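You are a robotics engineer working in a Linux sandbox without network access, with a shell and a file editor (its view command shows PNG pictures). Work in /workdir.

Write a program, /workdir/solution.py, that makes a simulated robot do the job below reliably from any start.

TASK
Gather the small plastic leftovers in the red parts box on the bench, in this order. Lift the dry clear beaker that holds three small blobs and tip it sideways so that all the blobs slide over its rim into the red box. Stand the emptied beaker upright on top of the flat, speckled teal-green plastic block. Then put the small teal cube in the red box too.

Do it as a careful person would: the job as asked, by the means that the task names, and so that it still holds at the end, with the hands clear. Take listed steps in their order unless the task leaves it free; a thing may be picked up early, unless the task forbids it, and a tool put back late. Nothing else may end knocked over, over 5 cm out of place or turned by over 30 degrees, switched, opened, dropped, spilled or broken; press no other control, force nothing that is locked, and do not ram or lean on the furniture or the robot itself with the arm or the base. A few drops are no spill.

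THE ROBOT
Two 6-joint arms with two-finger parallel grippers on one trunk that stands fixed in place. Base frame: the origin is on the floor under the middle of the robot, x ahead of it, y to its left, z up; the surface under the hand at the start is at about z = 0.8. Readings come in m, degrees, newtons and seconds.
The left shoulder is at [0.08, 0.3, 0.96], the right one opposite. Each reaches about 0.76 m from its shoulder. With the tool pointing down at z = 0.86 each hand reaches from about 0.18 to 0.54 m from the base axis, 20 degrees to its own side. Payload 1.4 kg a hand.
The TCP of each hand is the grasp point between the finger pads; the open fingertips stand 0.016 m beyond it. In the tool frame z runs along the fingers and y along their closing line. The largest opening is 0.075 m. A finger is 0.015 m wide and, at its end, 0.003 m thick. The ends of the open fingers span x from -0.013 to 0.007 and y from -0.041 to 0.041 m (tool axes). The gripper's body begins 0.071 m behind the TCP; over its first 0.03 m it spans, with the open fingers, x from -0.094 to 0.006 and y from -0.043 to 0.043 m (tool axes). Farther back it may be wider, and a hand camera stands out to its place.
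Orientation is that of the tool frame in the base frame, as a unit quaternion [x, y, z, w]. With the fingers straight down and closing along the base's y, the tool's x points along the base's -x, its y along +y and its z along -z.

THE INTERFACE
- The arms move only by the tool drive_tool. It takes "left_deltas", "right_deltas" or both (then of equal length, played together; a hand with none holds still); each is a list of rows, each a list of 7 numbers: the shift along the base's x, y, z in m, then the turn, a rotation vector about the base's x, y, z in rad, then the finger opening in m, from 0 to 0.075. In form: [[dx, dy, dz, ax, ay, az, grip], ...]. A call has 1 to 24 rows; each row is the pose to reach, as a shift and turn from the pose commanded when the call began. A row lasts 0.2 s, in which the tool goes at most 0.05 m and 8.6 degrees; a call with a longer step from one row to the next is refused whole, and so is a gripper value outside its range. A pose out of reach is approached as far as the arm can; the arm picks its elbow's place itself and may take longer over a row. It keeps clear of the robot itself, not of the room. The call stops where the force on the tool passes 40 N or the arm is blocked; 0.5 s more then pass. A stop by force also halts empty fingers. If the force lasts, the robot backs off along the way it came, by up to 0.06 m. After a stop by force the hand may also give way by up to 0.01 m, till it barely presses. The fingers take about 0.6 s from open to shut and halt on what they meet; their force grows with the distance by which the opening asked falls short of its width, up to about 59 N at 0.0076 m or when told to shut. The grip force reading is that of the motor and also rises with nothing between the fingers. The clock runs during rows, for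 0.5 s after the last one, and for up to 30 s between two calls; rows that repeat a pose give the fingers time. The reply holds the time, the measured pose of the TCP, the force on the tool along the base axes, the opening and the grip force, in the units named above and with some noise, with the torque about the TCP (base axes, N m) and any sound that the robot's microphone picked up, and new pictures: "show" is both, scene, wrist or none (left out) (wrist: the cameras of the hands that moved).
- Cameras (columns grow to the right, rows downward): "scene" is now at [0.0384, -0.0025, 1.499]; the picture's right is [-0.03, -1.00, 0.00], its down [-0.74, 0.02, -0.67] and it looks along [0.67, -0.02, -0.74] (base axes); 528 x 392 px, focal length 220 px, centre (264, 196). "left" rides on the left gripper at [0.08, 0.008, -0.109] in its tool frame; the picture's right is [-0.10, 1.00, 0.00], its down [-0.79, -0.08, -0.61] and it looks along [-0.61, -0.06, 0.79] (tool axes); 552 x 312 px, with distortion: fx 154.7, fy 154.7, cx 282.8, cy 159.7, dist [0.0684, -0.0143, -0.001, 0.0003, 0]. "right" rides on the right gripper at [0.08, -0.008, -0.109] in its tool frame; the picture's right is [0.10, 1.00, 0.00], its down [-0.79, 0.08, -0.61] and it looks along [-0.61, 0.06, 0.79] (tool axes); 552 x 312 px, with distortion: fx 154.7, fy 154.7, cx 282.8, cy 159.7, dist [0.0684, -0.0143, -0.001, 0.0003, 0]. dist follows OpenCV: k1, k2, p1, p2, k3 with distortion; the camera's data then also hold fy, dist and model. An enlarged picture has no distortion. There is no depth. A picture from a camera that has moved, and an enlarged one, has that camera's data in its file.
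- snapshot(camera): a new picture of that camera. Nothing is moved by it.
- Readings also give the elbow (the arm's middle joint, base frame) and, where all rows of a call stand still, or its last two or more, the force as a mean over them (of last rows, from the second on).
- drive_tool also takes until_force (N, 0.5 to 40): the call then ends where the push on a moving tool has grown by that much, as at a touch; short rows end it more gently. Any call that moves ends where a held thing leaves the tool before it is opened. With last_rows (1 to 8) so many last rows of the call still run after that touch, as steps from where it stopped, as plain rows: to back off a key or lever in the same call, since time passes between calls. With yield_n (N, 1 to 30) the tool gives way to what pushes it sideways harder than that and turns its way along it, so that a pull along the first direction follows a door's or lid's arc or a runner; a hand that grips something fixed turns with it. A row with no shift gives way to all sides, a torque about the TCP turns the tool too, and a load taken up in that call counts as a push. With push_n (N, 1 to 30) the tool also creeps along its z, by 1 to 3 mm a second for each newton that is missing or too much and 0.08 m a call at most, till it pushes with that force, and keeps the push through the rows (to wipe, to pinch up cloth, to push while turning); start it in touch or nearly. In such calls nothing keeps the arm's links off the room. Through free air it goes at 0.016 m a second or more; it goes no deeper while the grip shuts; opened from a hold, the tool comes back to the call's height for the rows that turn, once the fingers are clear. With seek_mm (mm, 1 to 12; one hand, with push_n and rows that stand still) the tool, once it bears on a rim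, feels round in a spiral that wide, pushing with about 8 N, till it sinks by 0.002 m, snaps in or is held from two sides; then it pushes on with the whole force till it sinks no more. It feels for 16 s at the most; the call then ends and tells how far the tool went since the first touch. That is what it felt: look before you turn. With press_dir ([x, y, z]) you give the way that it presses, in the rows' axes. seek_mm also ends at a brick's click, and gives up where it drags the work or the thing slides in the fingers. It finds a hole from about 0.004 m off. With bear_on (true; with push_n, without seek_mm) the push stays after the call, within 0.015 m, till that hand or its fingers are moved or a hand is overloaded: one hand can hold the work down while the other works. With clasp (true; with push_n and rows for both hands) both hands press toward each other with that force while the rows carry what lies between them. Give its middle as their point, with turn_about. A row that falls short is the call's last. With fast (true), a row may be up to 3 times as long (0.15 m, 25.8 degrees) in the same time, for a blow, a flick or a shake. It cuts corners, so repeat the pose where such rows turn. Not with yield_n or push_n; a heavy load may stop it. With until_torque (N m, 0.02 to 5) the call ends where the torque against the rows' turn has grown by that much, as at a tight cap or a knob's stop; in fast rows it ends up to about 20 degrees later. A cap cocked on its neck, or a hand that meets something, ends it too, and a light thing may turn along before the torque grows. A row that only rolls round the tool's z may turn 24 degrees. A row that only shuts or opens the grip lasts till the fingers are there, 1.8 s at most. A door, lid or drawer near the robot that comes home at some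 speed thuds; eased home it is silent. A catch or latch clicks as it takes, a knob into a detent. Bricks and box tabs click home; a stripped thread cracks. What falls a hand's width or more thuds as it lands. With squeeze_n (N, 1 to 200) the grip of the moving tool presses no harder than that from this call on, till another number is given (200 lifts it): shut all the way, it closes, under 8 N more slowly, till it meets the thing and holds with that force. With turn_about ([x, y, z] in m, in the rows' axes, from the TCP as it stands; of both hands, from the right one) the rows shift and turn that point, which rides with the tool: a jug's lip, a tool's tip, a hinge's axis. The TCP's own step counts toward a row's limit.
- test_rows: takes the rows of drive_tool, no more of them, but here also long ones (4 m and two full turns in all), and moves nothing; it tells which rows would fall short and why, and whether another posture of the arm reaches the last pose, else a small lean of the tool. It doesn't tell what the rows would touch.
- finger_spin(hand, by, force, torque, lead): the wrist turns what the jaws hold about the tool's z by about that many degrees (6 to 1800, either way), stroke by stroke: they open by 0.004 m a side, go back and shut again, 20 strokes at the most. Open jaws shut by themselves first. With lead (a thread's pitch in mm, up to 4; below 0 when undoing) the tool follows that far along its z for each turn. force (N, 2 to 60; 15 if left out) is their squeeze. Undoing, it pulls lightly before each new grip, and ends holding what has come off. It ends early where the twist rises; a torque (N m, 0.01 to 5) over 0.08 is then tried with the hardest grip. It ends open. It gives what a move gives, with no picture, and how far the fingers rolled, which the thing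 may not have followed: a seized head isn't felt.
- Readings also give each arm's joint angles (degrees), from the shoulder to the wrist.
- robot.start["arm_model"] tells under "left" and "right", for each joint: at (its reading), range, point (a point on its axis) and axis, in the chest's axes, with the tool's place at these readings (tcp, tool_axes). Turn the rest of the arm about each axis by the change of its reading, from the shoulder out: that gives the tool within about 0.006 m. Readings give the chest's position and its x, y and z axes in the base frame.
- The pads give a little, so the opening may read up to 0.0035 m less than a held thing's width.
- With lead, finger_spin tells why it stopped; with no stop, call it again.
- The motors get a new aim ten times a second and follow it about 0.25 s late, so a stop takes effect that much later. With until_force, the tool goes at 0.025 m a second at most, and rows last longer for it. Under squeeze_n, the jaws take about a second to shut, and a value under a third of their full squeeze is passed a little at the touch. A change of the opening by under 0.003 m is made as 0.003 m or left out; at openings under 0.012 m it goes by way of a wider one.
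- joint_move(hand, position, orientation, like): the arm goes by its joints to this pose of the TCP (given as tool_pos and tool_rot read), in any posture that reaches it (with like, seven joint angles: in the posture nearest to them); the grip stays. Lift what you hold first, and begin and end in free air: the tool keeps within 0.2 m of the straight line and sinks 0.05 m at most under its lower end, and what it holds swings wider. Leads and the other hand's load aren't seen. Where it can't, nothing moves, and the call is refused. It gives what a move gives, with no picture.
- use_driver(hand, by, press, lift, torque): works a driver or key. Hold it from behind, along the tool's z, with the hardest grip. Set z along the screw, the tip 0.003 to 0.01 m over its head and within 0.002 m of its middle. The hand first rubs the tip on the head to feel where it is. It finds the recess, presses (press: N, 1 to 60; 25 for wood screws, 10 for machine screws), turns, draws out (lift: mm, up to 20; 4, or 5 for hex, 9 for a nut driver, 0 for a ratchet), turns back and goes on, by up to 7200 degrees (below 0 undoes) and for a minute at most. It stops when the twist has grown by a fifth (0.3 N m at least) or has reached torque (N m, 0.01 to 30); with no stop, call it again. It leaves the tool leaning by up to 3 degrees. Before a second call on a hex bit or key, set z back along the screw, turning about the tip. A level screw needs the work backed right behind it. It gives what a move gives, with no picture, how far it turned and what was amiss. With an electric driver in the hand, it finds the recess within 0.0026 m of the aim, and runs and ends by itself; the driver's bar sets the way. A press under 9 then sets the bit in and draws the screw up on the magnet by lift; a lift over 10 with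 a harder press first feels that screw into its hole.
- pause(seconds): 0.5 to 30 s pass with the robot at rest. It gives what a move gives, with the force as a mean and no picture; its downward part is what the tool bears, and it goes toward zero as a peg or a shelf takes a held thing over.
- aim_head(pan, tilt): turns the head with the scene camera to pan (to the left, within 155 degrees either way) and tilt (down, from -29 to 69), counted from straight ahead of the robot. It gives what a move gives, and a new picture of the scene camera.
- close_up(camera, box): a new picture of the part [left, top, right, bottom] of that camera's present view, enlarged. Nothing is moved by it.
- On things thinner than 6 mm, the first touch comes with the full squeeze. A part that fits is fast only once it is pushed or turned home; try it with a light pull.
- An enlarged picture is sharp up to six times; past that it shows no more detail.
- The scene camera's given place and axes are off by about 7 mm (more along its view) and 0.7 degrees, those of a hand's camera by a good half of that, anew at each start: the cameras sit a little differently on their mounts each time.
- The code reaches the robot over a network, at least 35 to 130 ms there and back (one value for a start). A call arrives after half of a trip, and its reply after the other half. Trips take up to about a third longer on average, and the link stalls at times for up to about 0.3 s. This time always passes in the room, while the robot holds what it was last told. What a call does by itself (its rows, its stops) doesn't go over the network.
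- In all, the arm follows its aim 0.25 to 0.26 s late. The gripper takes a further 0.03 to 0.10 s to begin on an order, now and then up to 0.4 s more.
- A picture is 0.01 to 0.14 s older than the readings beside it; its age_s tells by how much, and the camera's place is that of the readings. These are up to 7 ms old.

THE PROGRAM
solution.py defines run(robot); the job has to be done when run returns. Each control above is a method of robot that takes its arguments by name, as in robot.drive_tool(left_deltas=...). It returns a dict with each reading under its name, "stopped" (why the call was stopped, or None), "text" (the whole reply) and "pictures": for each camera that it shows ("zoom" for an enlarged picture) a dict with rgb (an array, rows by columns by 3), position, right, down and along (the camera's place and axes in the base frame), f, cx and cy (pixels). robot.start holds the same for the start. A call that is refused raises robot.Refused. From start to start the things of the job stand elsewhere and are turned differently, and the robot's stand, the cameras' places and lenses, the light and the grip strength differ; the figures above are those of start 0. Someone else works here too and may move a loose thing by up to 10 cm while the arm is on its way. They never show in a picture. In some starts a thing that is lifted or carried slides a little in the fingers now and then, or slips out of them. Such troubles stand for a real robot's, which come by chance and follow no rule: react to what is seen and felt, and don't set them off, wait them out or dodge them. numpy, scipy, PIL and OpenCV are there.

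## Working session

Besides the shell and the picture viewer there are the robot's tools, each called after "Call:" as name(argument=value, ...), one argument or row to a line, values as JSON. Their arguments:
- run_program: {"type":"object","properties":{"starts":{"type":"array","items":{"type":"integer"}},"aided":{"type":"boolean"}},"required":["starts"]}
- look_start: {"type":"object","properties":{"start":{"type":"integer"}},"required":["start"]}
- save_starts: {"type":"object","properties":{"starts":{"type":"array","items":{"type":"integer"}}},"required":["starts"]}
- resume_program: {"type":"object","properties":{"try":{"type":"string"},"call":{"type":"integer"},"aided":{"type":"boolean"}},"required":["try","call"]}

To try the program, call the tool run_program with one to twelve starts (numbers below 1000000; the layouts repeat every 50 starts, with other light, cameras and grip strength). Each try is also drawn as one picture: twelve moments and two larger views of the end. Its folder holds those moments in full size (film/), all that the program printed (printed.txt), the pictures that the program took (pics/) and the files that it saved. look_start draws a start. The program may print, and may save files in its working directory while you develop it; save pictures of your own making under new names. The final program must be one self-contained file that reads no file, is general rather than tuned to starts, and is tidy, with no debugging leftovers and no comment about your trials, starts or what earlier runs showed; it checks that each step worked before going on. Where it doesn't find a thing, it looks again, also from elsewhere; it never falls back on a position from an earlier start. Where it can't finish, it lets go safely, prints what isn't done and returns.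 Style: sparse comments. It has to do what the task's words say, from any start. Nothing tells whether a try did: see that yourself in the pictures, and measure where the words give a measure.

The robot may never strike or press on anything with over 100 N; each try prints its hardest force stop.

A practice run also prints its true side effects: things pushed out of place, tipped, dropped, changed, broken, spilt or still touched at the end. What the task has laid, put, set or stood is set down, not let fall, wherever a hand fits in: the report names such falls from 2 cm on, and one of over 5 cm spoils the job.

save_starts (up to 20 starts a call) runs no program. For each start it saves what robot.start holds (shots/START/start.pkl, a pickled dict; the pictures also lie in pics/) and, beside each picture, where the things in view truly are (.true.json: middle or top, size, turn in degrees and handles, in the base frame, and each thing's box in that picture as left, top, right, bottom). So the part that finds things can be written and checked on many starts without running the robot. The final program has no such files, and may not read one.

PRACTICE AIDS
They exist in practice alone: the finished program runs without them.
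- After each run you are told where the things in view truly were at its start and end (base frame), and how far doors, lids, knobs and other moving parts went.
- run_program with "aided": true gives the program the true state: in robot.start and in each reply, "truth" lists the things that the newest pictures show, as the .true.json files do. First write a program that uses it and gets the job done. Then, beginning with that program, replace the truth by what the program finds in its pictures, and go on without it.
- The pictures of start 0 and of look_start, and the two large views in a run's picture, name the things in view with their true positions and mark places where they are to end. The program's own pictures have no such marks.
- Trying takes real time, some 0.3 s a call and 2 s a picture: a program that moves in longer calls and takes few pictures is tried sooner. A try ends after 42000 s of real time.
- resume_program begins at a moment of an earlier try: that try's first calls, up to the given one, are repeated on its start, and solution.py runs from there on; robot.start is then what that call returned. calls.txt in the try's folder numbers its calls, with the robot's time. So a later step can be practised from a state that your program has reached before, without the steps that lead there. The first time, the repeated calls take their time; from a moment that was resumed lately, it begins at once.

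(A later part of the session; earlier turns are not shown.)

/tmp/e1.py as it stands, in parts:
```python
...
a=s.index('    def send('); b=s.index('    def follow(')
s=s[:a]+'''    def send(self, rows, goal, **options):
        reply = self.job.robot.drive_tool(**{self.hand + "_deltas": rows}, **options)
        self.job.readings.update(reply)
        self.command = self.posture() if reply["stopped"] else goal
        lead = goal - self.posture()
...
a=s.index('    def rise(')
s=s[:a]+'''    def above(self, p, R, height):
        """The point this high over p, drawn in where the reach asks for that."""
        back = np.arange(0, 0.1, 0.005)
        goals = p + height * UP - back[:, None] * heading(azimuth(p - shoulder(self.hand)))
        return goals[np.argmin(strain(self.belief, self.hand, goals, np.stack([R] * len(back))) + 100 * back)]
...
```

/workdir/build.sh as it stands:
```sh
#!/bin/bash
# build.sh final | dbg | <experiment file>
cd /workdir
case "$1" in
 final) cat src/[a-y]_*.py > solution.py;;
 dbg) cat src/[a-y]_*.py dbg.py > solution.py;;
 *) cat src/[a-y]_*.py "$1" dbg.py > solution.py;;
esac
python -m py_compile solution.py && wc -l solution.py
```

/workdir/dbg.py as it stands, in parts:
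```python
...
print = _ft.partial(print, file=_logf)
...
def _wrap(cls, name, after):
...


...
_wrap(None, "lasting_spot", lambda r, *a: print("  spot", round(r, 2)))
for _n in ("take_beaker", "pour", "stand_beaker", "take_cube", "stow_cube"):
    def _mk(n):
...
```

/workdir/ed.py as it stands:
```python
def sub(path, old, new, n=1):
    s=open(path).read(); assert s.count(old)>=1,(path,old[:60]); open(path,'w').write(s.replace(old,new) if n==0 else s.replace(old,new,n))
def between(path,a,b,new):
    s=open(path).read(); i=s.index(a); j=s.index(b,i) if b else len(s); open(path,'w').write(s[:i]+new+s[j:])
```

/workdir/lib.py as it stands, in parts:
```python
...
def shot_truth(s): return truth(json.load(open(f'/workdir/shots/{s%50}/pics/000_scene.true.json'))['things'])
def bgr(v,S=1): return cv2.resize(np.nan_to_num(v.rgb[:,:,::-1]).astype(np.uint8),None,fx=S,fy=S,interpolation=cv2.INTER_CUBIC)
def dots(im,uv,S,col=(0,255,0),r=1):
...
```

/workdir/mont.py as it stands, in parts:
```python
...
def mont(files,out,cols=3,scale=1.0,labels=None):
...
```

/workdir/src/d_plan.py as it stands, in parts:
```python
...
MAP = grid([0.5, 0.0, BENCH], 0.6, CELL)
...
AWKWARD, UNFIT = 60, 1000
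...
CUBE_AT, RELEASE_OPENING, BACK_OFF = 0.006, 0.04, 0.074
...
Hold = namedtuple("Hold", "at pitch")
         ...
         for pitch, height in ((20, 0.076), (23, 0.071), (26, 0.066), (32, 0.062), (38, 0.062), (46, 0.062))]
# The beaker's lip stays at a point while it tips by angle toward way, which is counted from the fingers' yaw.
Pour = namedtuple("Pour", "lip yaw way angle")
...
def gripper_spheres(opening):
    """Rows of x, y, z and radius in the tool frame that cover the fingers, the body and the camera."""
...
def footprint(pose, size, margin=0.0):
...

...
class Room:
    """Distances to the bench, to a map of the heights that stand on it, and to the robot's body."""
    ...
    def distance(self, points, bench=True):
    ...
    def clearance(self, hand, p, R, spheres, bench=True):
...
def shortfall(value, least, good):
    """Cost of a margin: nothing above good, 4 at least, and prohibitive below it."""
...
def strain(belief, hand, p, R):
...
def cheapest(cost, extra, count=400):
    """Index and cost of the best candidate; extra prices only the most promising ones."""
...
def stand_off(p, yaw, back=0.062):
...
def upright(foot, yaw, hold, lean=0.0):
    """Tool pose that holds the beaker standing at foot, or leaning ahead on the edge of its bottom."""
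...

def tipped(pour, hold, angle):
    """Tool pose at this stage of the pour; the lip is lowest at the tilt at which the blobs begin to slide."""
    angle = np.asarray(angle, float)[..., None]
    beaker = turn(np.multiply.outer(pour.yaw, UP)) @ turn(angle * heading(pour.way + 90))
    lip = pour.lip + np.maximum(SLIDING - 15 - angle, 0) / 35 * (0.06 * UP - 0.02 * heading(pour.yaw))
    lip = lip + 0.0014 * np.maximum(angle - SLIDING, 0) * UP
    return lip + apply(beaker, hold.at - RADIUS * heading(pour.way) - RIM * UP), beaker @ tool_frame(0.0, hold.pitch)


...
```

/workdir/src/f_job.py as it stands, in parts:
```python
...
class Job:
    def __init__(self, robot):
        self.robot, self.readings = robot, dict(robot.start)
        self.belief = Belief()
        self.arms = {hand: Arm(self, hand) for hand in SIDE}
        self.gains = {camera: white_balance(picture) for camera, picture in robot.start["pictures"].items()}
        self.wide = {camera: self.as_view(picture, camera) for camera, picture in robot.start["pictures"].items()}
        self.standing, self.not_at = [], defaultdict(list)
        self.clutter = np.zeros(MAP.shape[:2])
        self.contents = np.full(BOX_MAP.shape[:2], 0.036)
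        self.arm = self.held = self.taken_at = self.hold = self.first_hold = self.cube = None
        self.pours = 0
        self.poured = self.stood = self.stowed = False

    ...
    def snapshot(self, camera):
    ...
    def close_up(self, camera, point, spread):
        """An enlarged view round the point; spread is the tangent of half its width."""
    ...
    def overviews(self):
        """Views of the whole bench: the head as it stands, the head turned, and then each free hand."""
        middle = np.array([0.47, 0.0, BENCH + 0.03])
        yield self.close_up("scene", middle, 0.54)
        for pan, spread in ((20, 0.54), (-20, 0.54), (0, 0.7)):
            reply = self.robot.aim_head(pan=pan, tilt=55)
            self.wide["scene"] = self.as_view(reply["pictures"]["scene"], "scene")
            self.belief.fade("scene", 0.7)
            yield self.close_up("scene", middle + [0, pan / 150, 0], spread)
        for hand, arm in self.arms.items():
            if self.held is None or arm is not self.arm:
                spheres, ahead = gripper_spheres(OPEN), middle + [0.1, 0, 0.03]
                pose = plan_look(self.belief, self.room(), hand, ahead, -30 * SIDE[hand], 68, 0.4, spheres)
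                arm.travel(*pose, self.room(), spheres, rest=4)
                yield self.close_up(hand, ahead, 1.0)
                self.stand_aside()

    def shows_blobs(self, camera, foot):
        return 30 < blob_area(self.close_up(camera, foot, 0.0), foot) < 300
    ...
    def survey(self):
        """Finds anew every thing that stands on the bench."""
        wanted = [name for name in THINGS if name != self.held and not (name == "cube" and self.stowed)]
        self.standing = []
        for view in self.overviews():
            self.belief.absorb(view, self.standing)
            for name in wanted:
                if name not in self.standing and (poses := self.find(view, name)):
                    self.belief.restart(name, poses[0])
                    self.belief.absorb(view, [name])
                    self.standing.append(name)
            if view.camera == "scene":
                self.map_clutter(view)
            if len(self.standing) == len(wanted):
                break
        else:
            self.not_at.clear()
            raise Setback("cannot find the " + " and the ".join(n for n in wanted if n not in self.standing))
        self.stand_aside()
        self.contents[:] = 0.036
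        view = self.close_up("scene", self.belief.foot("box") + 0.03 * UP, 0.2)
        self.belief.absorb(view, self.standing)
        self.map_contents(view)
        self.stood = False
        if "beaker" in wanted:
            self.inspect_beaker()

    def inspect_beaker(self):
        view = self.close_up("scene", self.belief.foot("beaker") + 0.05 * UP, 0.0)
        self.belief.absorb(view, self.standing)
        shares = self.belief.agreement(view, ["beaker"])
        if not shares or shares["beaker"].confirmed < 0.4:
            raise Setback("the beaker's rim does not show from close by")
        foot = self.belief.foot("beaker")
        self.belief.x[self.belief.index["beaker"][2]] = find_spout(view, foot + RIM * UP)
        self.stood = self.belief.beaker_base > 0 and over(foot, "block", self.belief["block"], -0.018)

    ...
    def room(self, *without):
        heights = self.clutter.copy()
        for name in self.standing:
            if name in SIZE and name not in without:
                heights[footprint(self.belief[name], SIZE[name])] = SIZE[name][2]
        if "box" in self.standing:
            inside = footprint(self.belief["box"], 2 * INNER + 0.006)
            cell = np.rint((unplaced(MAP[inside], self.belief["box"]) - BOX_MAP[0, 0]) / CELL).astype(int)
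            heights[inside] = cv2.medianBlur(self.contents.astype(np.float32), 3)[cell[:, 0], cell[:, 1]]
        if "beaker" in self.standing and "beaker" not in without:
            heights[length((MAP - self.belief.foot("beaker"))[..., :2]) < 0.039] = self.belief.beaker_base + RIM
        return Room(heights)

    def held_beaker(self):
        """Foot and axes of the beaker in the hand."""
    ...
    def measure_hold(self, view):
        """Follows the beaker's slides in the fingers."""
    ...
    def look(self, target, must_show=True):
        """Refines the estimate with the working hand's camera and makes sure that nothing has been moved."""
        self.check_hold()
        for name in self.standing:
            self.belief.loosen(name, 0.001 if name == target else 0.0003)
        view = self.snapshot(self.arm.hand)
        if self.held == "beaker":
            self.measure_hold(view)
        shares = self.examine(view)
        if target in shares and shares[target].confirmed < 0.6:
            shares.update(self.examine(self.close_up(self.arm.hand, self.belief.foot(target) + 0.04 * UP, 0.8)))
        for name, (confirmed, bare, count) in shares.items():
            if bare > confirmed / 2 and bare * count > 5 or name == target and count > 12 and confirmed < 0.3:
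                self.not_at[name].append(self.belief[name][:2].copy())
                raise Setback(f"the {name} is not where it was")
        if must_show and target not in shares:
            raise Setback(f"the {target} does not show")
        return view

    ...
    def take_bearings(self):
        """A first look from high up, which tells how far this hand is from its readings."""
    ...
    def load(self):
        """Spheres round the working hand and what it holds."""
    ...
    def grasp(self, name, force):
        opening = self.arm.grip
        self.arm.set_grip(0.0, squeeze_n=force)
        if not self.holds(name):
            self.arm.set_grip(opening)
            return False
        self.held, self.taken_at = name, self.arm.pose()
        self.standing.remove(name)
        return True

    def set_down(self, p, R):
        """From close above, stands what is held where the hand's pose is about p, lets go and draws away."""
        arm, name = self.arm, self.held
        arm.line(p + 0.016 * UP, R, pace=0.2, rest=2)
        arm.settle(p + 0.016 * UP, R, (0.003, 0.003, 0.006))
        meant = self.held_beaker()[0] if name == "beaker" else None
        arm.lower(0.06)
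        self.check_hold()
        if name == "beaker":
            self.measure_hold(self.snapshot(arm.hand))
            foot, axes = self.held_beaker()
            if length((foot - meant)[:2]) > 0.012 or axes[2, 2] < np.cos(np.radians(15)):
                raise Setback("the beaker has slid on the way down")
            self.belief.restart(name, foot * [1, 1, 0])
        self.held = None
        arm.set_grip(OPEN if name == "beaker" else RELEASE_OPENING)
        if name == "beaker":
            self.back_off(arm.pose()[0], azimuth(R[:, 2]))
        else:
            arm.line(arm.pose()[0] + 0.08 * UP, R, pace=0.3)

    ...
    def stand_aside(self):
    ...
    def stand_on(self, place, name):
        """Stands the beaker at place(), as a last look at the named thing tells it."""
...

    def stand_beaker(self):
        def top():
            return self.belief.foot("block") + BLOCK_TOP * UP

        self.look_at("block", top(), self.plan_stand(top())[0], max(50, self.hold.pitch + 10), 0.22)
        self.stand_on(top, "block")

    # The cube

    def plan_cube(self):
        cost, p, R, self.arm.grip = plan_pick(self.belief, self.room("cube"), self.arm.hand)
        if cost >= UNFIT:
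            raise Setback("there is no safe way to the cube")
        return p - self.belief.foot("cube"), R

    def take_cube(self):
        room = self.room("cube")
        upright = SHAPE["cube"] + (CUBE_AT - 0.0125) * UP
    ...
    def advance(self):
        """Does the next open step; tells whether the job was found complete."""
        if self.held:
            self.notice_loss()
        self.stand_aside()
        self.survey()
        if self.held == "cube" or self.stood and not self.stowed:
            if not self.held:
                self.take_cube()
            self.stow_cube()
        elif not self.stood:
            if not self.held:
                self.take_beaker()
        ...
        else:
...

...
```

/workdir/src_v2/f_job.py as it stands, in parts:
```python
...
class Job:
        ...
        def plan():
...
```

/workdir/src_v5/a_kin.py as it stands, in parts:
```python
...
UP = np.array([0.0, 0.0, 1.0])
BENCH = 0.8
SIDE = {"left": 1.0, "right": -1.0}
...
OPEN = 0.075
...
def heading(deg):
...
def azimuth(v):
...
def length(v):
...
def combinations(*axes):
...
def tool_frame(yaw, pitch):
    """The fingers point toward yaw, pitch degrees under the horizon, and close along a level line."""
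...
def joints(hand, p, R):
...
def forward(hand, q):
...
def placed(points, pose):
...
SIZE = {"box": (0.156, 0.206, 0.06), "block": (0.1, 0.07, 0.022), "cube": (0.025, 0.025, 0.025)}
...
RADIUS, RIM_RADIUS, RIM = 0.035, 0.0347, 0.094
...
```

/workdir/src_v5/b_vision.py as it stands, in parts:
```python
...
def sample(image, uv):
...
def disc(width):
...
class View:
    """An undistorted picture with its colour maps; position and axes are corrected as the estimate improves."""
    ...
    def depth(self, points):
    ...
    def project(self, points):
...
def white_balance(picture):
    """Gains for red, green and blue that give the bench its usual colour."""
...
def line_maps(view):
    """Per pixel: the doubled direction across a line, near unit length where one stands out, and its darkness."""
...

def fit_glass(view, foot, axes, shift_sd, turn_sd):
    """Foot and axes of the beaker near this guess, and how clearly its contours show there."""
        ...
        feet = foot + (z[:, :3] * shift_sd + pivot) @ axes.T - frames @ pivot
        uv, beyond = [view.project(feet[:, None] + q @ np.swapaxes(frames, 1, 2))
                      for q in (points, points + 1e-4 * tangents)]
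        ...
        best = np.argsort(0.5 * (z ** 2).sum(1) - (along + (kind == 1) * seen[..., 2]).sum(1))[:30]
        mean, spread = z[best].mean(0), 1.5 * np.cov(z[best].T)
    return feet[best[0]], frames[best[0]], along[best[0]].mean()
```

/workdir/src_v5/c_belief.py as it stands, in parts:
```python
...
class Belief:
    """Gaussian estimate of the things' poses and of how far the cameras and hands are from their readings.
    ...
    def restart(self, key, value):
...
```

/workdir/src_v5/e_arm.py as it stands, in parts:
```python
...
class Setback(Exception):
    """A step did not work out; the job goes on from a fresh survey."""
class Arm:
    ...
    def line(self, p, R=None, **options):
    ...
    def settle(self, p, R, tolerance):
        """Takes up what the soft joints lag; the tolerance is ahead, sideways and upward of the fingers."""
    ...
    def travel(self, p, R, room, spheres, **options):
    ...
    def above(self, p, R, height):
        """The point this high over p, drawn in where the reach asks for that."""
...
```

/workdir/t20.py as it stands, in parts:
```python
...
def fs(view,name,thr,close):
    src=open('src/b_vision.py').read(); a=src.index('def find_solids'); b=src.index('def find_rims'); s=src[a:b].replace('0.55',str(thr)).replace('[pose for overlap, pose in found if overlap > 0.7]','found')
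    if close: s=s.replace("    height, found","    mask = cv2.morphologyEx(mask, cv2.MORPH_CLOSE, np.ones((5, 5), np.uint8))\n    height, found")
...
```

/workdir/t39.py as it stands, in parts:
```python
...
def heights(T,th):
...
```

View /workdir/v/a.png

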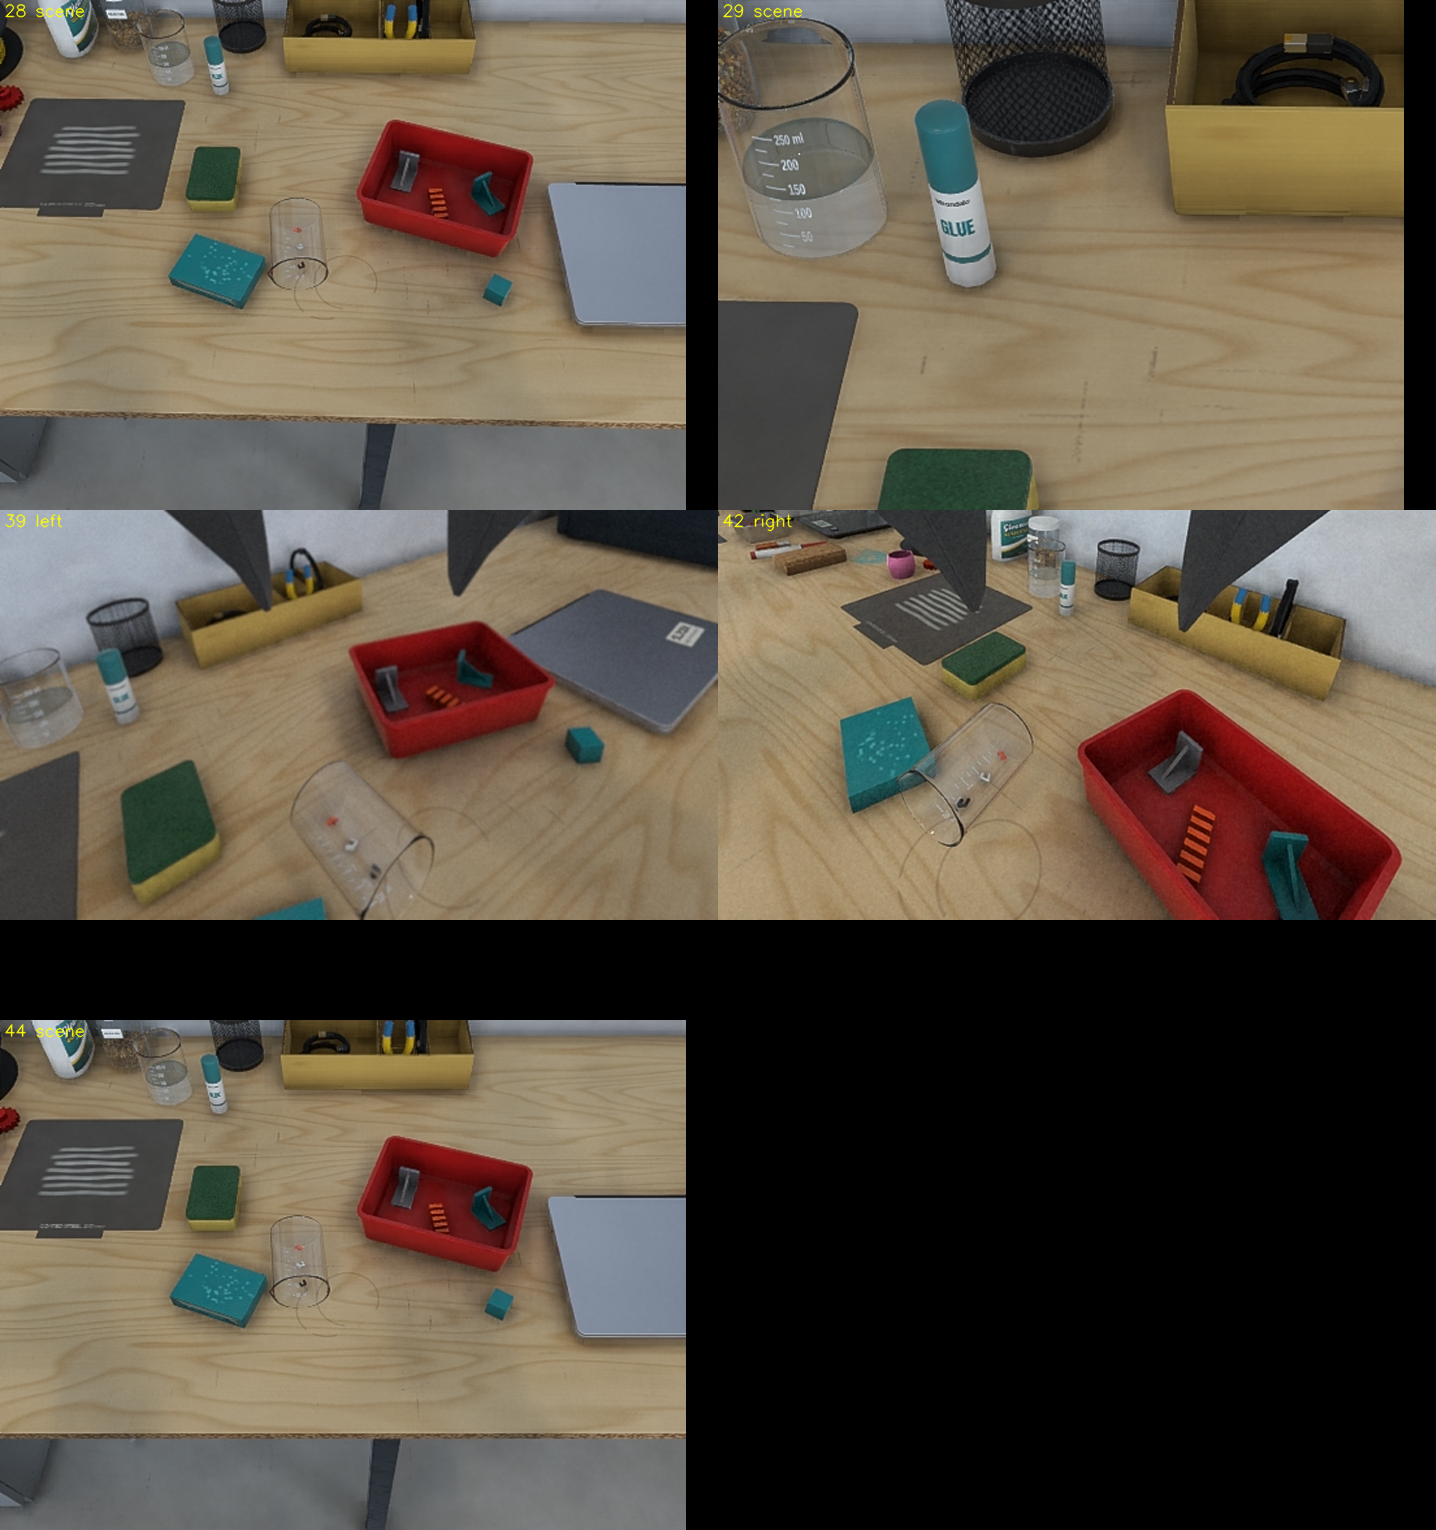

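```bash
cd /workdir; ls runs/033_start79 | head; grep -n "" runs/033_start79/calls.txt | sed -n 20,30p | cut -c1-160
```

```text
calls.txt
film
film.png
log.pkl
log.txt
pics
printed.txt
solution.py
20:20 45.5 s close_up
21:21 49.8 s drive_tool
22:22 51.6 s drive_tool
23:23 53.8 s drive_tool
24:24 55.4 s pause
25:25 56.8 s drive_tool
26:26 60.8 s drive_tool
27:27 62.8 s drive_tool
28:28 62.9 s close_up
29:29 63.9 s close_up
30:30 65.3 s aim_head
```

```bash
cd /workdir && export OMP_NUM_THREADS=1 OPENBLAS_NUM_THREADS=1; python - <<'E'
from ed import *
p='src/b_vision.py'
sub(p,'''def fit_glass(view, foot''','''def line_support(view, maps, points, tangents):
    """For each point: how well a line shows along its tangent, and how dark it is."""
    uv, beyond = view.project(points), view.project(points + 1e-4 * tangents)
    tx, ty = np.moveaxis((beyond - uv) / (length(beyond - uv)[..., None] + 1e-12), -1, 0)
    seen = np.nan_to_num(sample(maps, uv))
    return seen[..., 0] * (ty * ty - tx * tx) - seen[..., 1] * 2 * tx * ty, seen[..., 2]


def fit_glass(view, foot''')
between(p,'''        uv, beyond = [view.project(feet''','''        mean, spread = z[best]''','''        along, dark = line_support(view, cv2.GaussianBlur(maps, (0, 0), blur),
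                                   feet[:, None] + points @ frames.swapaxes(1, 2), tangents @ frames.swapaxes(1, 2))
        best = np.argsort(0.5 * (z ** 2).sum(1) - (along + (kind == 1) * dark).sum(1))[:30]
''')
open(p,'a').write('''

def lying_support(view, maps, poses):
    """How clearly a beaker on its side shows at each pose: x and y of its middle and the heading of its mouth."""
    middle = np.c_[poses[:, :2], np.full(len(poses), BENCH + RADIUS)][:, None]
    axis, around = heading(poses[:, 2:]), heading(np.arange(0.0, 360.0, 15.0))[:, :2]
    ring = around[:, :1] * np.cross(UP, axis) + around[:, 1:] * UP
    side = np.cross(axis, middle - view.position)
    side = np.repeat([1, -1], 10)[:, None] * side / length(side)[..., None]
    spans = np.r_[[RIM / 2] * 24, [-RIM / 2] * 24, np.tile(np.linspace(-0.04, 0.04, 10), 2)]
    points = middle + spans[:, None] * axis + RIM_RADIUS * np.concatenate([ring, ring, side], 1)
    tangents = np.concatenate([np.cross(axis, ring)] * 2 + [axis + 0 * side], 1)
    along, dark = line_support(view, maps, points, tangents)
    return along.mean(1) + 0.5 * (dark[:, :24].mean(1) - dark[:, 24:48].mean(1))


def fit_lying(view, guess, spread, count=4000):
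    """Pose of a beaker on its side within this spread of the guess, and how clearly it shows."""
    on_wood = cv2.morphologyEx(np.nan_to_num(view.wood), cv2.MORPH_CLOSE, disc(7))
    maps, rng = line_maps(view) * cv2.erode(on_wood, disc(7))[..., None], np.random.default_rng(0)
    poses = guess + rng.uniform(-1, 1, (count, 3)) * spread
    for blur, kept in ((3, 400), (2, 200), (1.5, 100), (1, 40), (0.8, 1)):
        blurred = cv2.GaussianBlur(maps, (0, 0), blur)
        support = np.concatenate([lying_support(view, blurred, part) for part in np.split(poses, len(poses) // 2000)])
        best = poses[np.argsort(-support)[:kept]]
        jitter = blur * view.depth(np.append(guess[:2], BENCH)) / view.f * np.array([0.7, 0.7, 700])
        poses = np.repeat(best, 4000 // kept, 0) + rng.normal(size=(4000, 3)) * jitter
    return best[0], support.max()
''')
E
cat > t48.py <<'E'
from lib import *
def draw(v,pose,S=1):
    im=bgr(v,S); a=heading(pose[2]); m=np.r_[pose[:2],BENCH+RADIUS]; ar=heading(np.arange(0,360,15.))
    ring=ar[:,:1]*np.cross(UP,a)+ar[:,1:2]*UP
    dots(im,v.project(m+0.047*a+0.0347*ring),S,(0,0,255)); dots(im,v.project(m-0.047*a+0.0347*ring),S,(255,0,0)); return im
if __name__=='__main__':
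  ims=[];lab=[]
  for run in ('014_start32','028_start60','033_start79'):
    L=pickle.load(open(f'runs/{run}/log.pkl','rb')); g=white_balance(L[0][2]['pictures']['scene'])
    k=[i for i,(n,kw,r) in enumerate(L) if isinstance(r,dict) and 'left the tool' in (r.get('stopped') or '')][0]
    idx=[i for i in range(k,len(L)) if L[i][0]=='close_up' and L[i][1]['camera']=='scene' and L[i][2]['pictures']['zoom']['f']<600][:4]
    for i in [5]+idx:
        v=View(L[i][2]['pictures']['zoom'],'scene',None,g); t0=time.time()
        pose,c=fit_lying(v,np.r_[shot_truth(int(run[9:]))['beaker'][:2],0],[0.22,0.22,180],200000)
        b=[t['centre'] for t in L[i][2]['truth'] if t['name']=='lab beaker']
        print(run,i,np.round(pose,3),round(c,2),b,round(time.time()-t0,1))
        im=draw(v,pose,2); uv=v.project(np.r_[pose[:2],0.835])*2; ims.append(cv2.getRectSubPix(im,(260,260),tuple(map(float,uv)))); lab.append(f'{i} {c:.2f}')
  mont(ims,'v/a.png',5,1,lab)
E
python t48.py
```

```text
014_start32 5 [0.647 0.057 7.678] 0.57 [[0.637, 0.048, 0.847]] 4.0
014_start32 27 [   0.738    0.045 -161.294] 0.48 [[0.742, 0.037, 0.833]] 4.0
014_start32 29 [   0.738    0.041 -161.276] 0.47 [[0.742, 0.037, 0.833]] 4.1
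014_start32 31 [   0.738    0.045 -161.291] 0.53 [[0.742, 0.037, 0.833]] 3.9
014_start32 33 [   0.738    0.042 -161.497] 0.45 [[0.742, 0.037, 0.833]] 3.2
028_start60 5 [ 0.712  0.116 12.153] 0.57 [[0.703, 0.119, 0.847]] 3.1
028_start60 27 [  0.582   0.11  132.27 ] 0.43 [[0.59, 0.118, 0.834]] 3.1
028_start60 29 [  0.589   0.111 132.097] 0.46 [[0.59, 0.118, 0.834]] 2.9
028_start60 31 [  0.58    0.11  131.906] 0.45 [[0.59, 0.118, 0.834]] 3.1
028_start60 33 [  0.584   0.11  132.209] 0.34 [[0.59, 0.118, 0.834]] 3.1
033_start79 5 [ 0.604  0.067 12.527] 0.46 [[0.595, 0.061, 0.847]] 3.1
033_start79 28 [   0.487    0.065 -173.628] 0.63 [[0.49, 0.059, 0.835]] 3.1
033_start79 31 [   0.485    0.063 -173.464] 0.64 [[0.49, 0.059, 0.835]] 3.1
033_start79 34 [   0.49     0.065 -173.477] 0.65 [[0.49, 0.059, 0.835]] 3.3
033_start79 37 [   0.487    0.064 -173.14 ] 0.56 [[0.49, 0.059, 0.835]] 3.2
```

View /workdir/v/a.png

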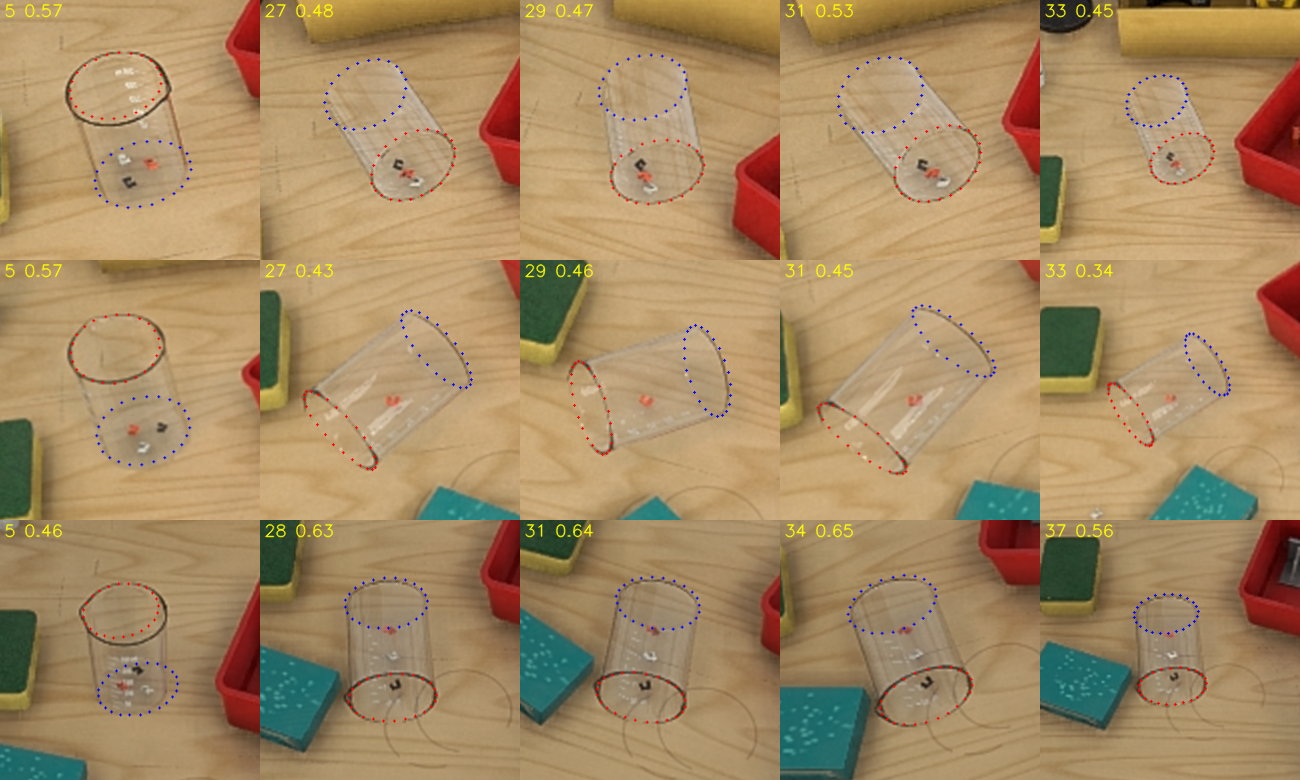

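```bash
cd /workdir && export OMP_NUM_THREADS=1 OPENBLAS_NUM_THREADS=1; python - <<'E'
from ed import *
p='src/d_plan.py'
sub(p,'''# The beaker's lip stays''','''# For a beaker on its side; beyond 90 degrees the hand is upside down.
FALLEN_HOLDS = [Hold(np.array([0.0, 0.0, 0.06]), pitch) for pitch in (28, 36, 46, 124, 134, 144)]
# The beaker's lip stays''')
sub(p,'''def tipped(pour''','''def lying(fallen, hold, lift=0.0):
    """Tool pose that holds the beaker on its side; as it is lifted its mouth rises."""
    flipped, lean = hold.pitch > 90, 90 - 300 * lift
    foot = placed(np.array([-RIM / 2, 0, lift]), fallen)
    return upright(foot, fallen[2] + 180 * flipped, hold, -lean if flipped else lean)


def plan_righting(belief, room, hand, hold, p0, R0):
    """Cost and pose of the hand that stands the beaker on a free spot, with its mouth kept up on the way there."""
    x, y, yaw = combinations(np.arange(0.42, 0.67, 0.02), np.arange(-0.25, 0.3, 0.02), np.arange(0, 360, 10))
    foot = np.c_[x, y, BENCH + 0 * x]
    p, R = upright(foot, yaw, hold)
    path, R = np.stack([p, stand_off(p, azimuth(R[..., 2]), BACK_OFF), p + 0.06 * UP]), np.stack([R] * 3)
    cost = strain(belief, hand, path, R).max(0) + 20 * length(p - p0)
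    cost += shortfall(room.distance(foot, bench=False) - RADIUS, 0.015, 0.06)

    def on_the_way(i):
        q = np.linspace(joints(hand, p0, R0)[None], joints(hand, path[2, i], R[2, i]), 9)
        rise = forward(hand, q)[1][..., 2, :] @ tool_frame(0.0, hold.pitch)[2]
        clear = room.clearance(hand, path[:, i], R[:, i], gripper_spheres(OPEN))
        return shortfall(rise.min(0), 0.05, 0.25) + shortfall(clear.min(0), 0.007, 0.025)

    i, cost = cheapest(cost, on_the_way)
    return cost, p[i], R[0, i]


def plan_fallen(belief, room, hand, hold, fallen):
    """Cost of taking the beaker from its side with this hold and standing it up."""
    (p, R), raised = lying(fallen, hold), lying(fallen, hold, 0.07)
    path, R = np.stack([p, p + 0.05 * UP, raised[0]]), np.stack([R, R, raised[1]])
    cost = strain(belief, hand, path, R).max()
    cost += shortfall(room.clearance(hand, path, R, gripper_spheres(OPEN), bench=False).min(), 0.0, 0.015)
    return cost + (plan_righting(belief, room, hand, hold, *raised)[0] if cost < UNFIT else 0)


def tipped(pour''')
E
cat > t49.py <<'E'
from lib import *
import re
def room_of(T):
    h=np.zeros(MAP.shape[:2])
    for n in ('box','block','cube'): h[footprint(T[n],SIZE[n])]=SIZE[n][2]
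    return Room(h)
b=Belief()
def best(room,f):
    return min(((plan_fallen(b,room,h,o,f),h,o.pitch) for h in SIDE for o in FALLEN_HOLDS))
for s,f in ((32,[0.742,0.037,-161]),(60,[0.59,0.118,132]),(79,[0.49,0.059,-173])):
    T=shot_truth(s)
    if s==79: T['block']=np.array([0.461,0.157,-110])
    t0=time.time(); print(s,best(room_of(T),np.array(f)),round(time.time()-t0,1))
room=Room(np.zeros(MAP.shape[:2]))
for x in (0.4,0.5,0.6,0.68,0.74):
    print(x,[f"{a}:{r[0]:.0f}{r[1][0]}{r[2]}" for a in range(0,360,30) for r in [best(room,np.array([x,0.05,a]))]],flush=True)
E
timeout 550 python t49.py
```

```text
32 (np.float64(2015.220799291926), 'left', 144) 0.1
60 (np.float64(2.3335216990625036), 'left', 124) 0.1
79 (np.float64(4.581065263857941), 'left', 124) 0.4
0.4 ['0:2067r28', '30:1024l28', '60:1l36', '90:1l46', '120:1l134', '150:1l134', '180:1l134', '210:1l36', '240:1r134', '270:1r134', '300:1r46', '330:2044r28']
0.5 ['0:2067r28', '30:2056l28', '60:2034l28', '90:1l46', '120:1l134', '150:1l134', '180:1l134', '210:1l46', '240:2r124', '270:1007r124', '300:2026r134', '330:2045r28']
0.6 ['0:2066r28', '30:2054l28', '60:2029l28', '90:2015l46', '120:2015l134', '150:4l124', '180:6l124', '210:2015l134', '240:2015r134', '270:2015r134', '300:2024r28', '330:2045r28']
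0.68 ['0:2065r28', '30:2053l28', '60:2028l28', '90:2015l46', '120:2015l134', '150:2015l134', '180:2015l134', '210:2015l134', '240:2015r134', '270:2015r36', '300:2022r28', '330:2045r28']
0.74 ['0:2064r28', '30:2052l28', '60:2027l28', '90:2015l46', '120:2015l134', '150:2015l134', '180:2015l134', '210:2015l134', '240:2015r134', '270:2015r36', '300:2020r28', '330:2045r28']
```

```bash
cd /workdir && export OMP_NUM_THREADS=1 OPENBLAS_NUM_THREADS=1; python - <<'E'
from ed import *
p='src/f_job.py'
sub(p,'self.hold = self.first_hold = self.cube = None','self.hold = self.first_hold = self.fallen = self.cube = None')
sub(p,'''        self.standing = []
        for view in self.overviews():''','''        self.standing, self.fallen = [], None
        for view in self.overviews():''')
between(p,'''            if len(self.standing) == len(wanted):
                break''','''        self.contents[:] = 0.036''','''            if len(self.standing) == len(wanted):
                break
        missing = [name for name in wanted if name not in self.standing]
        if missing == ["beaker"] and self.arm:
            self.find_fallen()
        if missing and self.fallen is None:
            self.not_at.clear()
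            raise Setback("cannot find the " + " and the ".join(missing))
        self.stand_aside()
''')
sub(p,'''        if "beaker" in wanted:
            self.inspect_beaker()
''','''        if "beaker" in self.standing:
            self.inspect_beaker()

    def find_fallen(self):
        view = self.close_up("scene", self.belief.foot("beaker"), 0.45)
        pose, clarity = fit_lying(view, self.belief["beaker"], (0.22, 0.22, 180), 200000)
        if clarity > 0.3:
            self.fallen = pose
''')
sub(p,'''        if not shares or shares["beaker"].confirmed < 0.4:
''','''        if not shares or shares["beaker"].confirmed < 0.4:
            self.not_at["beaker"].append(self.belief["beaker"][:2])
''')
sub(p,'''        return Room(heights)

    def held_beaker''','''        if self.fallen is not None and not self.held and "beaker" not in without:
            heights[footprint(self.fallen, (RIM, 2 * RADIUS), 0.004)] = 2 * RADIUS
        return Room(heights)

    def held_beaker''')
sub(p,'''        self.standing.remove(name)
''','''        self.standing = [other for other in self.standing if other != name]
''')
sub(p,'''        arm, name = self.arm, self.held
''','''        arm, name = self.arm, self.held
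        watched = name == "beaker" and self.fallen is None
''')
sub(p,'''self.held_beaker()[0] if name == "beaker" else None''','''self.held_beaker()[0] if watched else None''')
sub(p,'''        if name == "beaker":
            self.measure_hold(self.snapshot(arm.hand))
            foot, axes''','''        if watched:
            self.measure_hold(self.snapshot(arm.hand))
            foot, axes''')
sub(p,'''    # The cube

''','''    # A beaker that has fallen on its side

    def locate_fallen(self):
        self.look(None, must_show=False)
        view = self.close_up(self.arm.hand, placed(RADIUS * UP, self.fallen), 1.0)
        self.fallen, clarity = fit_lying(view, self.fallen, (0.015, 0.015, 8))
        if clarity < 0.2:
            raise Setback("the fallen beaker is not where it was")

    def take_fallen(self):
        room = self.room("beaker")
        cost, hand, hold = min(((plan_fallen(self.belief, room, hand, hold, self.fallen), hand, hold)
                                for hand in SIDE for hold in FALLEN_HOLDS), key=lambda plan: plan[0])
        if cost >= UNFIT:
            raise Setback("the beaker has fallen over where no hand can stand it up")
        self.arm = arm = self.arms[hand]
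        self.take_bearings()
        self.locate_fallen()
        p, R = lying(self.fallen, hold)
        arm.travel(arm.above(p, R, 0.11), R, self.room(), self.load(), rest=4)
        for height in (0.06, 0.045):
            self.locate_fallen()
            p, R = lying(self.fallen, hold)
            arm.line(p + height * UP, R, pace=0.3, rest=3)
            arm.settle(p + height * UP, R, (0.003, 0.001, 0.004))
        arm.line(p, R, pace=0.2, rest=2)
        arm.settle(p, R, (0.004, 0.003, 0.003))
        self.hold = hold
        if not self.grasp("beaker", 30):
            raise Setback("the fingers missed the beaker")
        arm.line(*lying(self.fallen, hold, 0.07), pace=0.25)

    def right_beaker(self):
        arm, room = self.arm, self.room()
        cost, p, R = plan_righting(self.belief, room, arm.hand, self.hold, *arm.pose())
        if cost >= UNFIT:
            raise Setback("there is no safe way to stand the beaker up")
        arm.travel(p + 0.06 * UP, R, room, self.load(), pace=0.4, rest=3)
        self.belief.restart("beaker", self.held_beaker()[0] * [1, 1, 0])
        self.set_down(p, R)
        if not self.poured:
            print("The beaker had fallen over; not sure that it still holds every blob")

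    # The cube

''')
between(p,'''        self.stand_aside()
        self.survey()
''','''            if not self.held:
                self.take_cube()''','''        if self.held and self.fallen is not None:
            self.right_beaker()
        self.stand_aside()
        self.survey()
        if self.fallen is not None:
            self.take_fallen()
        elif self.held == "cube" or self.stood and not self.stowed:
''')
sub(p,'''            if self.held == "beaker":
                self.stand_on(lambda''','''            if self.held == "beaker" and self.fallen is None:
                self.stand_on(lambda''')
sub('dbg.py','''for _n in ("take_beaker",''','''_wrap(None, "fit_lying", lambda r, *a: print("  lying", np.round(r[0], 4), round(r[1], 2)))
_wrap(Job, "take_fallen", lambda r, j: print("  fallen hold", j.arm.hand, j.hold))
for _n in ("take_fallen", "right_beaker", "take_beaker",''')
E
./build.sh dbg; sed -n '/def advance/,/def put_back/p' src/f_job.py
```

```text
1675 solution.py
    def advance(self):
        """Does the next open step; tells whether the job was found complete."""
        if self.held:
            self.notice_loss()
        if self.held and self.fallen is not None:
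            self.right_beaker()
        self.stand_aside()
        self.survey()
        if self.fallen is not None:
            self.take_fallen()
        elif self.held == "cube" or self.stood and not self.stowed:
            if not self.held:
                self.take_cube()
            self.stow_cube()
        elif not self.stood:
            if not self.held:
                self.take_beaker()
            if not self.poured:
                self.pour()
            self.stand_beaker()
        else:
            return True
        return False

    def put_back(self):
```

Call:
run_program(
  starts=[79,60],
  aided=true,
)

```text
start 79: the program ran to its end; ended at 171 s after 89 calls; force stops 0; side effects: none; picture: runs/034_start79/film.png
truly, at the start (base frame, m): lab beaker middle [0.595, 0.061, 0.847], turned -92.0 degrees; red parts box middle [0.585, -0.135, 0.83], turned 162.0 degrees; printed block middle [0.472, 0.146, 0.811], turned -102.0 degrees; test cube middle [0.439, -0.193, 0.812], turned 148.0 degrees; laptop lid middle [0.504, -0.436, 0.813], turned to -0.0 degrees (shut 0.0, open 125.0); laptop middle [0.504, -0.436, 0.805], turned -90.0 degrees; printed bracket middle [0.585, -0.198, 0.821], turned -148.0 degrees; cable comb middle [0.566, -0.129, 0.811], turned -173.0 degrees; sponge middle [0.61, 0.18, 0.816]; used print sheet middle [0.668, 0.375, 0.801], turned -90.0 degrees; printed bracket middle [0.623, -0.084, 0.821], turned 162.0 degrees; printed pot middle [0.705, 0.54, 0.822], turned -90.0 degrees; glue stick middle [0.81, 0.2, 0.848], turned -90.0 degrees
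truly, at the end (base frame, m): lab beaker middle [0.475, 0.153, 0.869], turned -85.0 degrees; red parts box middle [0.585, -0.135, 0.83], turned 162.0 degrees; printed block middle [0.472, 0.146, 0.811], turned -102.0 degrees; test cube middle [0.548, -0.178, 0.819], turned 149.0 degrees; laptop lid middle [0.504, -0.436, 0.813], turned to -0.0 degrees (shut 0.0, open 125.0); laptop middle [0.504, -0.436, 0.805], turned -90.0 degrees; printed bracket middle [0.585, -0.199, 0.821], turned -148.0 degrees; used print sheet middle [0.668, 0.375, 0.801], turned -90.0 degrees
truly, parts that move: laptop lid turns from 0 (shut) to 125 (open) degrees: -0 at the start, -0 to -0 on the way, -0 at the end; pliers handle turns from 0 (shut) to 28 (open) degrees: 0 at the start, 0 to 0 on the way, 0 at the end

start 60: the program ran to its end; ended at 231 s after 132 calls; force stops 0; side effects: none; picture: runs/034_start60/film.png
truly, at the start (base frame, m): lab beaker middle [0.703, 0.119, 0.847], turned -152.0 degrees; red parts box middle [0.673, -0.088, 0.83], turned -47.0 degrees; printed block middle [0.447, 0.085, 0.811], turned -33.0 degrees; test cube middle [0.345, 0.028, 0.812], turned -69.0 degrees; laptop lid middle [0.554, -0.386, 0.813], turned to -0.0 degrees (shut 0.0, open 125.0); laptop middle [0.554, -0.386, 0.805], turned -90.0 degrees; sponge middle [0.66, 0.23, 0.816]; printed bracket middle [0.615, -0.114, 0.821], turned -47.0 degrees; used print sheet middle [0.718, 0.425, 0.801], turned -90.0 degrees; cable comb middle [0.687, -0.103, 0.811], turned -22.0 degrees; printed bracket middle [0.703, -0.032, 0.821], turned 3.0 degrees
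truly, at the end (base frame, m): lab beaker middle [0.453, 0.082, 0.869], turned -164.0 degrees; red parts box middle [0.672, -0.095, 0.83], turned -46.0 degrees; purge blob middle [0.645, -0.09, 0.805], turned 119.0 degrees; printed block middle [0.447, 0.085, 0.811], turned -33.0 degrees; test cube middle [0.672, -0.147, 0.815], turned -68.0 degrees; laptop lid middle [0.554, -0.386, 0.813], turned to -0.0 degrees (shut 0.0, open 125.0); laptop middle [0.554, -0.386, 0.805], turned -90.0 degrees
truly, parts that move: laptop lid turns from 0 (shut) to 125 (open) degrees: -0 at the start, -0 to -0 on the way, -0 at the end; pliers handle turns from 0 (shut) to 28 (open) degrees: 0 at the start, 0 to 0 on the way, 0 at the end
Setback: the beaker has to be taken anew
```

```bash
cd /workdir && cat > x5.py <<'E'


_init = Job.__init__
def _resumed(self, robot):
    start = dict(robot.start)
    start["pictures"] = {c: robot.snapshot(camera=c)["pictures"][c] for c in ("scene", "left", "right")}
    robot.start = start
    _init(self, robot)
    self.gains["left"] = self.gains["right"] = self.gains["scene"]
    self.arm = self.arms["right"]
    self.belief.restart("beaker", [0.6, 0.06, 0])
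Job.__init__ = _resumed
E
./build.sh x5.py; grep -n -A4 "left the tool" runs/028_start60/log.txt | cut -c1-60 | head -8
```

```text
1687 solution.py
41:#23 t44.1 l n10 d[-171.  -253.9   17.6] p[0.6208, -0.0128
42:Setback: the left arm did not finish its move (stopped in
43-#24 pause
44-#25 t49.5 l n16 d[-297.1  435.7   66.5] p[0.3275, 0.4252,
45-#26 t51.6 l n5 d[0. 0. 0.] p[0.3271, 0.4248, 1.0707] q[-2
46-#27 close_up
```

Call:
resume_program(
  try="033_start79",
  call=27,
  aided=true,
)

```text
start 79: the program ran to its end; ended at 311 s after 135 calls; force stops 0; side effects: none; picture: runs/035_start79/film.png
truly, at the start (base frame, m): lab beaker middle [0.595, 0.061, 0.847], turned -92.0 degrees; red parts box middle [0.585, -0.135, 0.83], turned 162.0 degrees; printed block middle [0.472, 0.146, 0.811], turned -102.0 degrees; test cube middle [0.439, -0.193, 0.812], turned 148.0 degrees; laptop lid middle [0.504, -0.436, 0.813], turned to -0.0 degrees (shut 0.0, open 125.0); laptop middle [0.504, -0.436, 0.805], turned -90.0 degrees; printed bracket middle [0.585, -0.198, 0.821], turned -148.0 degrees; cable comb middle [0.566, -0.129, 0.811], turned -173.0 degrees; sponge middle [0.61, 0.18, 0.816]; used print sheet middle [0.668, 0.375, 0.801], turned -90.0 degrees; printed bracket middle [0.623, -0.084, 0.821], turned 162.0 degrees; printed pot middle [0.705, 0.54, 0.822], turned -90.0 degrees; glue stick middle [0.81, 0.2, 0.848], turned -90.0 degrees
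truly, at the end (base frame, m): lab beaker middle [0.465, 0.158, 0.869], turned 96.0 degrees; red parts box middle [0.585, -0.135, 0.83], turned 162.0 degrees; purge blob middle [0.588, -0.083, 0.805], turned 72.0 degrees; purge blob middle [0.611, -0.12, 0.805], turned 46.0 degrees; purge blob middle [0.516, -0.181, 0.808], turned -44.0 degrees; printed block middle [0.461, 0.157, 0.811], turned -110.0 degrees; test cube middle [0.546, -0.177, 0.815], turned 152.0 degrees; laptop lid middle [0.504, -0.436, 0.813], turned to -0.0 degrees (shut 0.0, open 125.0); laptop middle [0.504, -0.436, 0.805], turned -90.0 degrees; printed bracket middle [0.585, -0.198, 0.821], turned -148.0 degrees; used print sheet middle [0.668, 0.375, 0.801], turned -90.0 degrees
truly, parts that move: laptop lid turns from 0 (shut) to 125 (open) degrees: -0 at the start, -0 to -0 on the way, -0 at the end; pliers handle turns from 0 (shut) to 28 (open) degrees: 0 at the start, 0 to 0 on the way, 0 at the end
```

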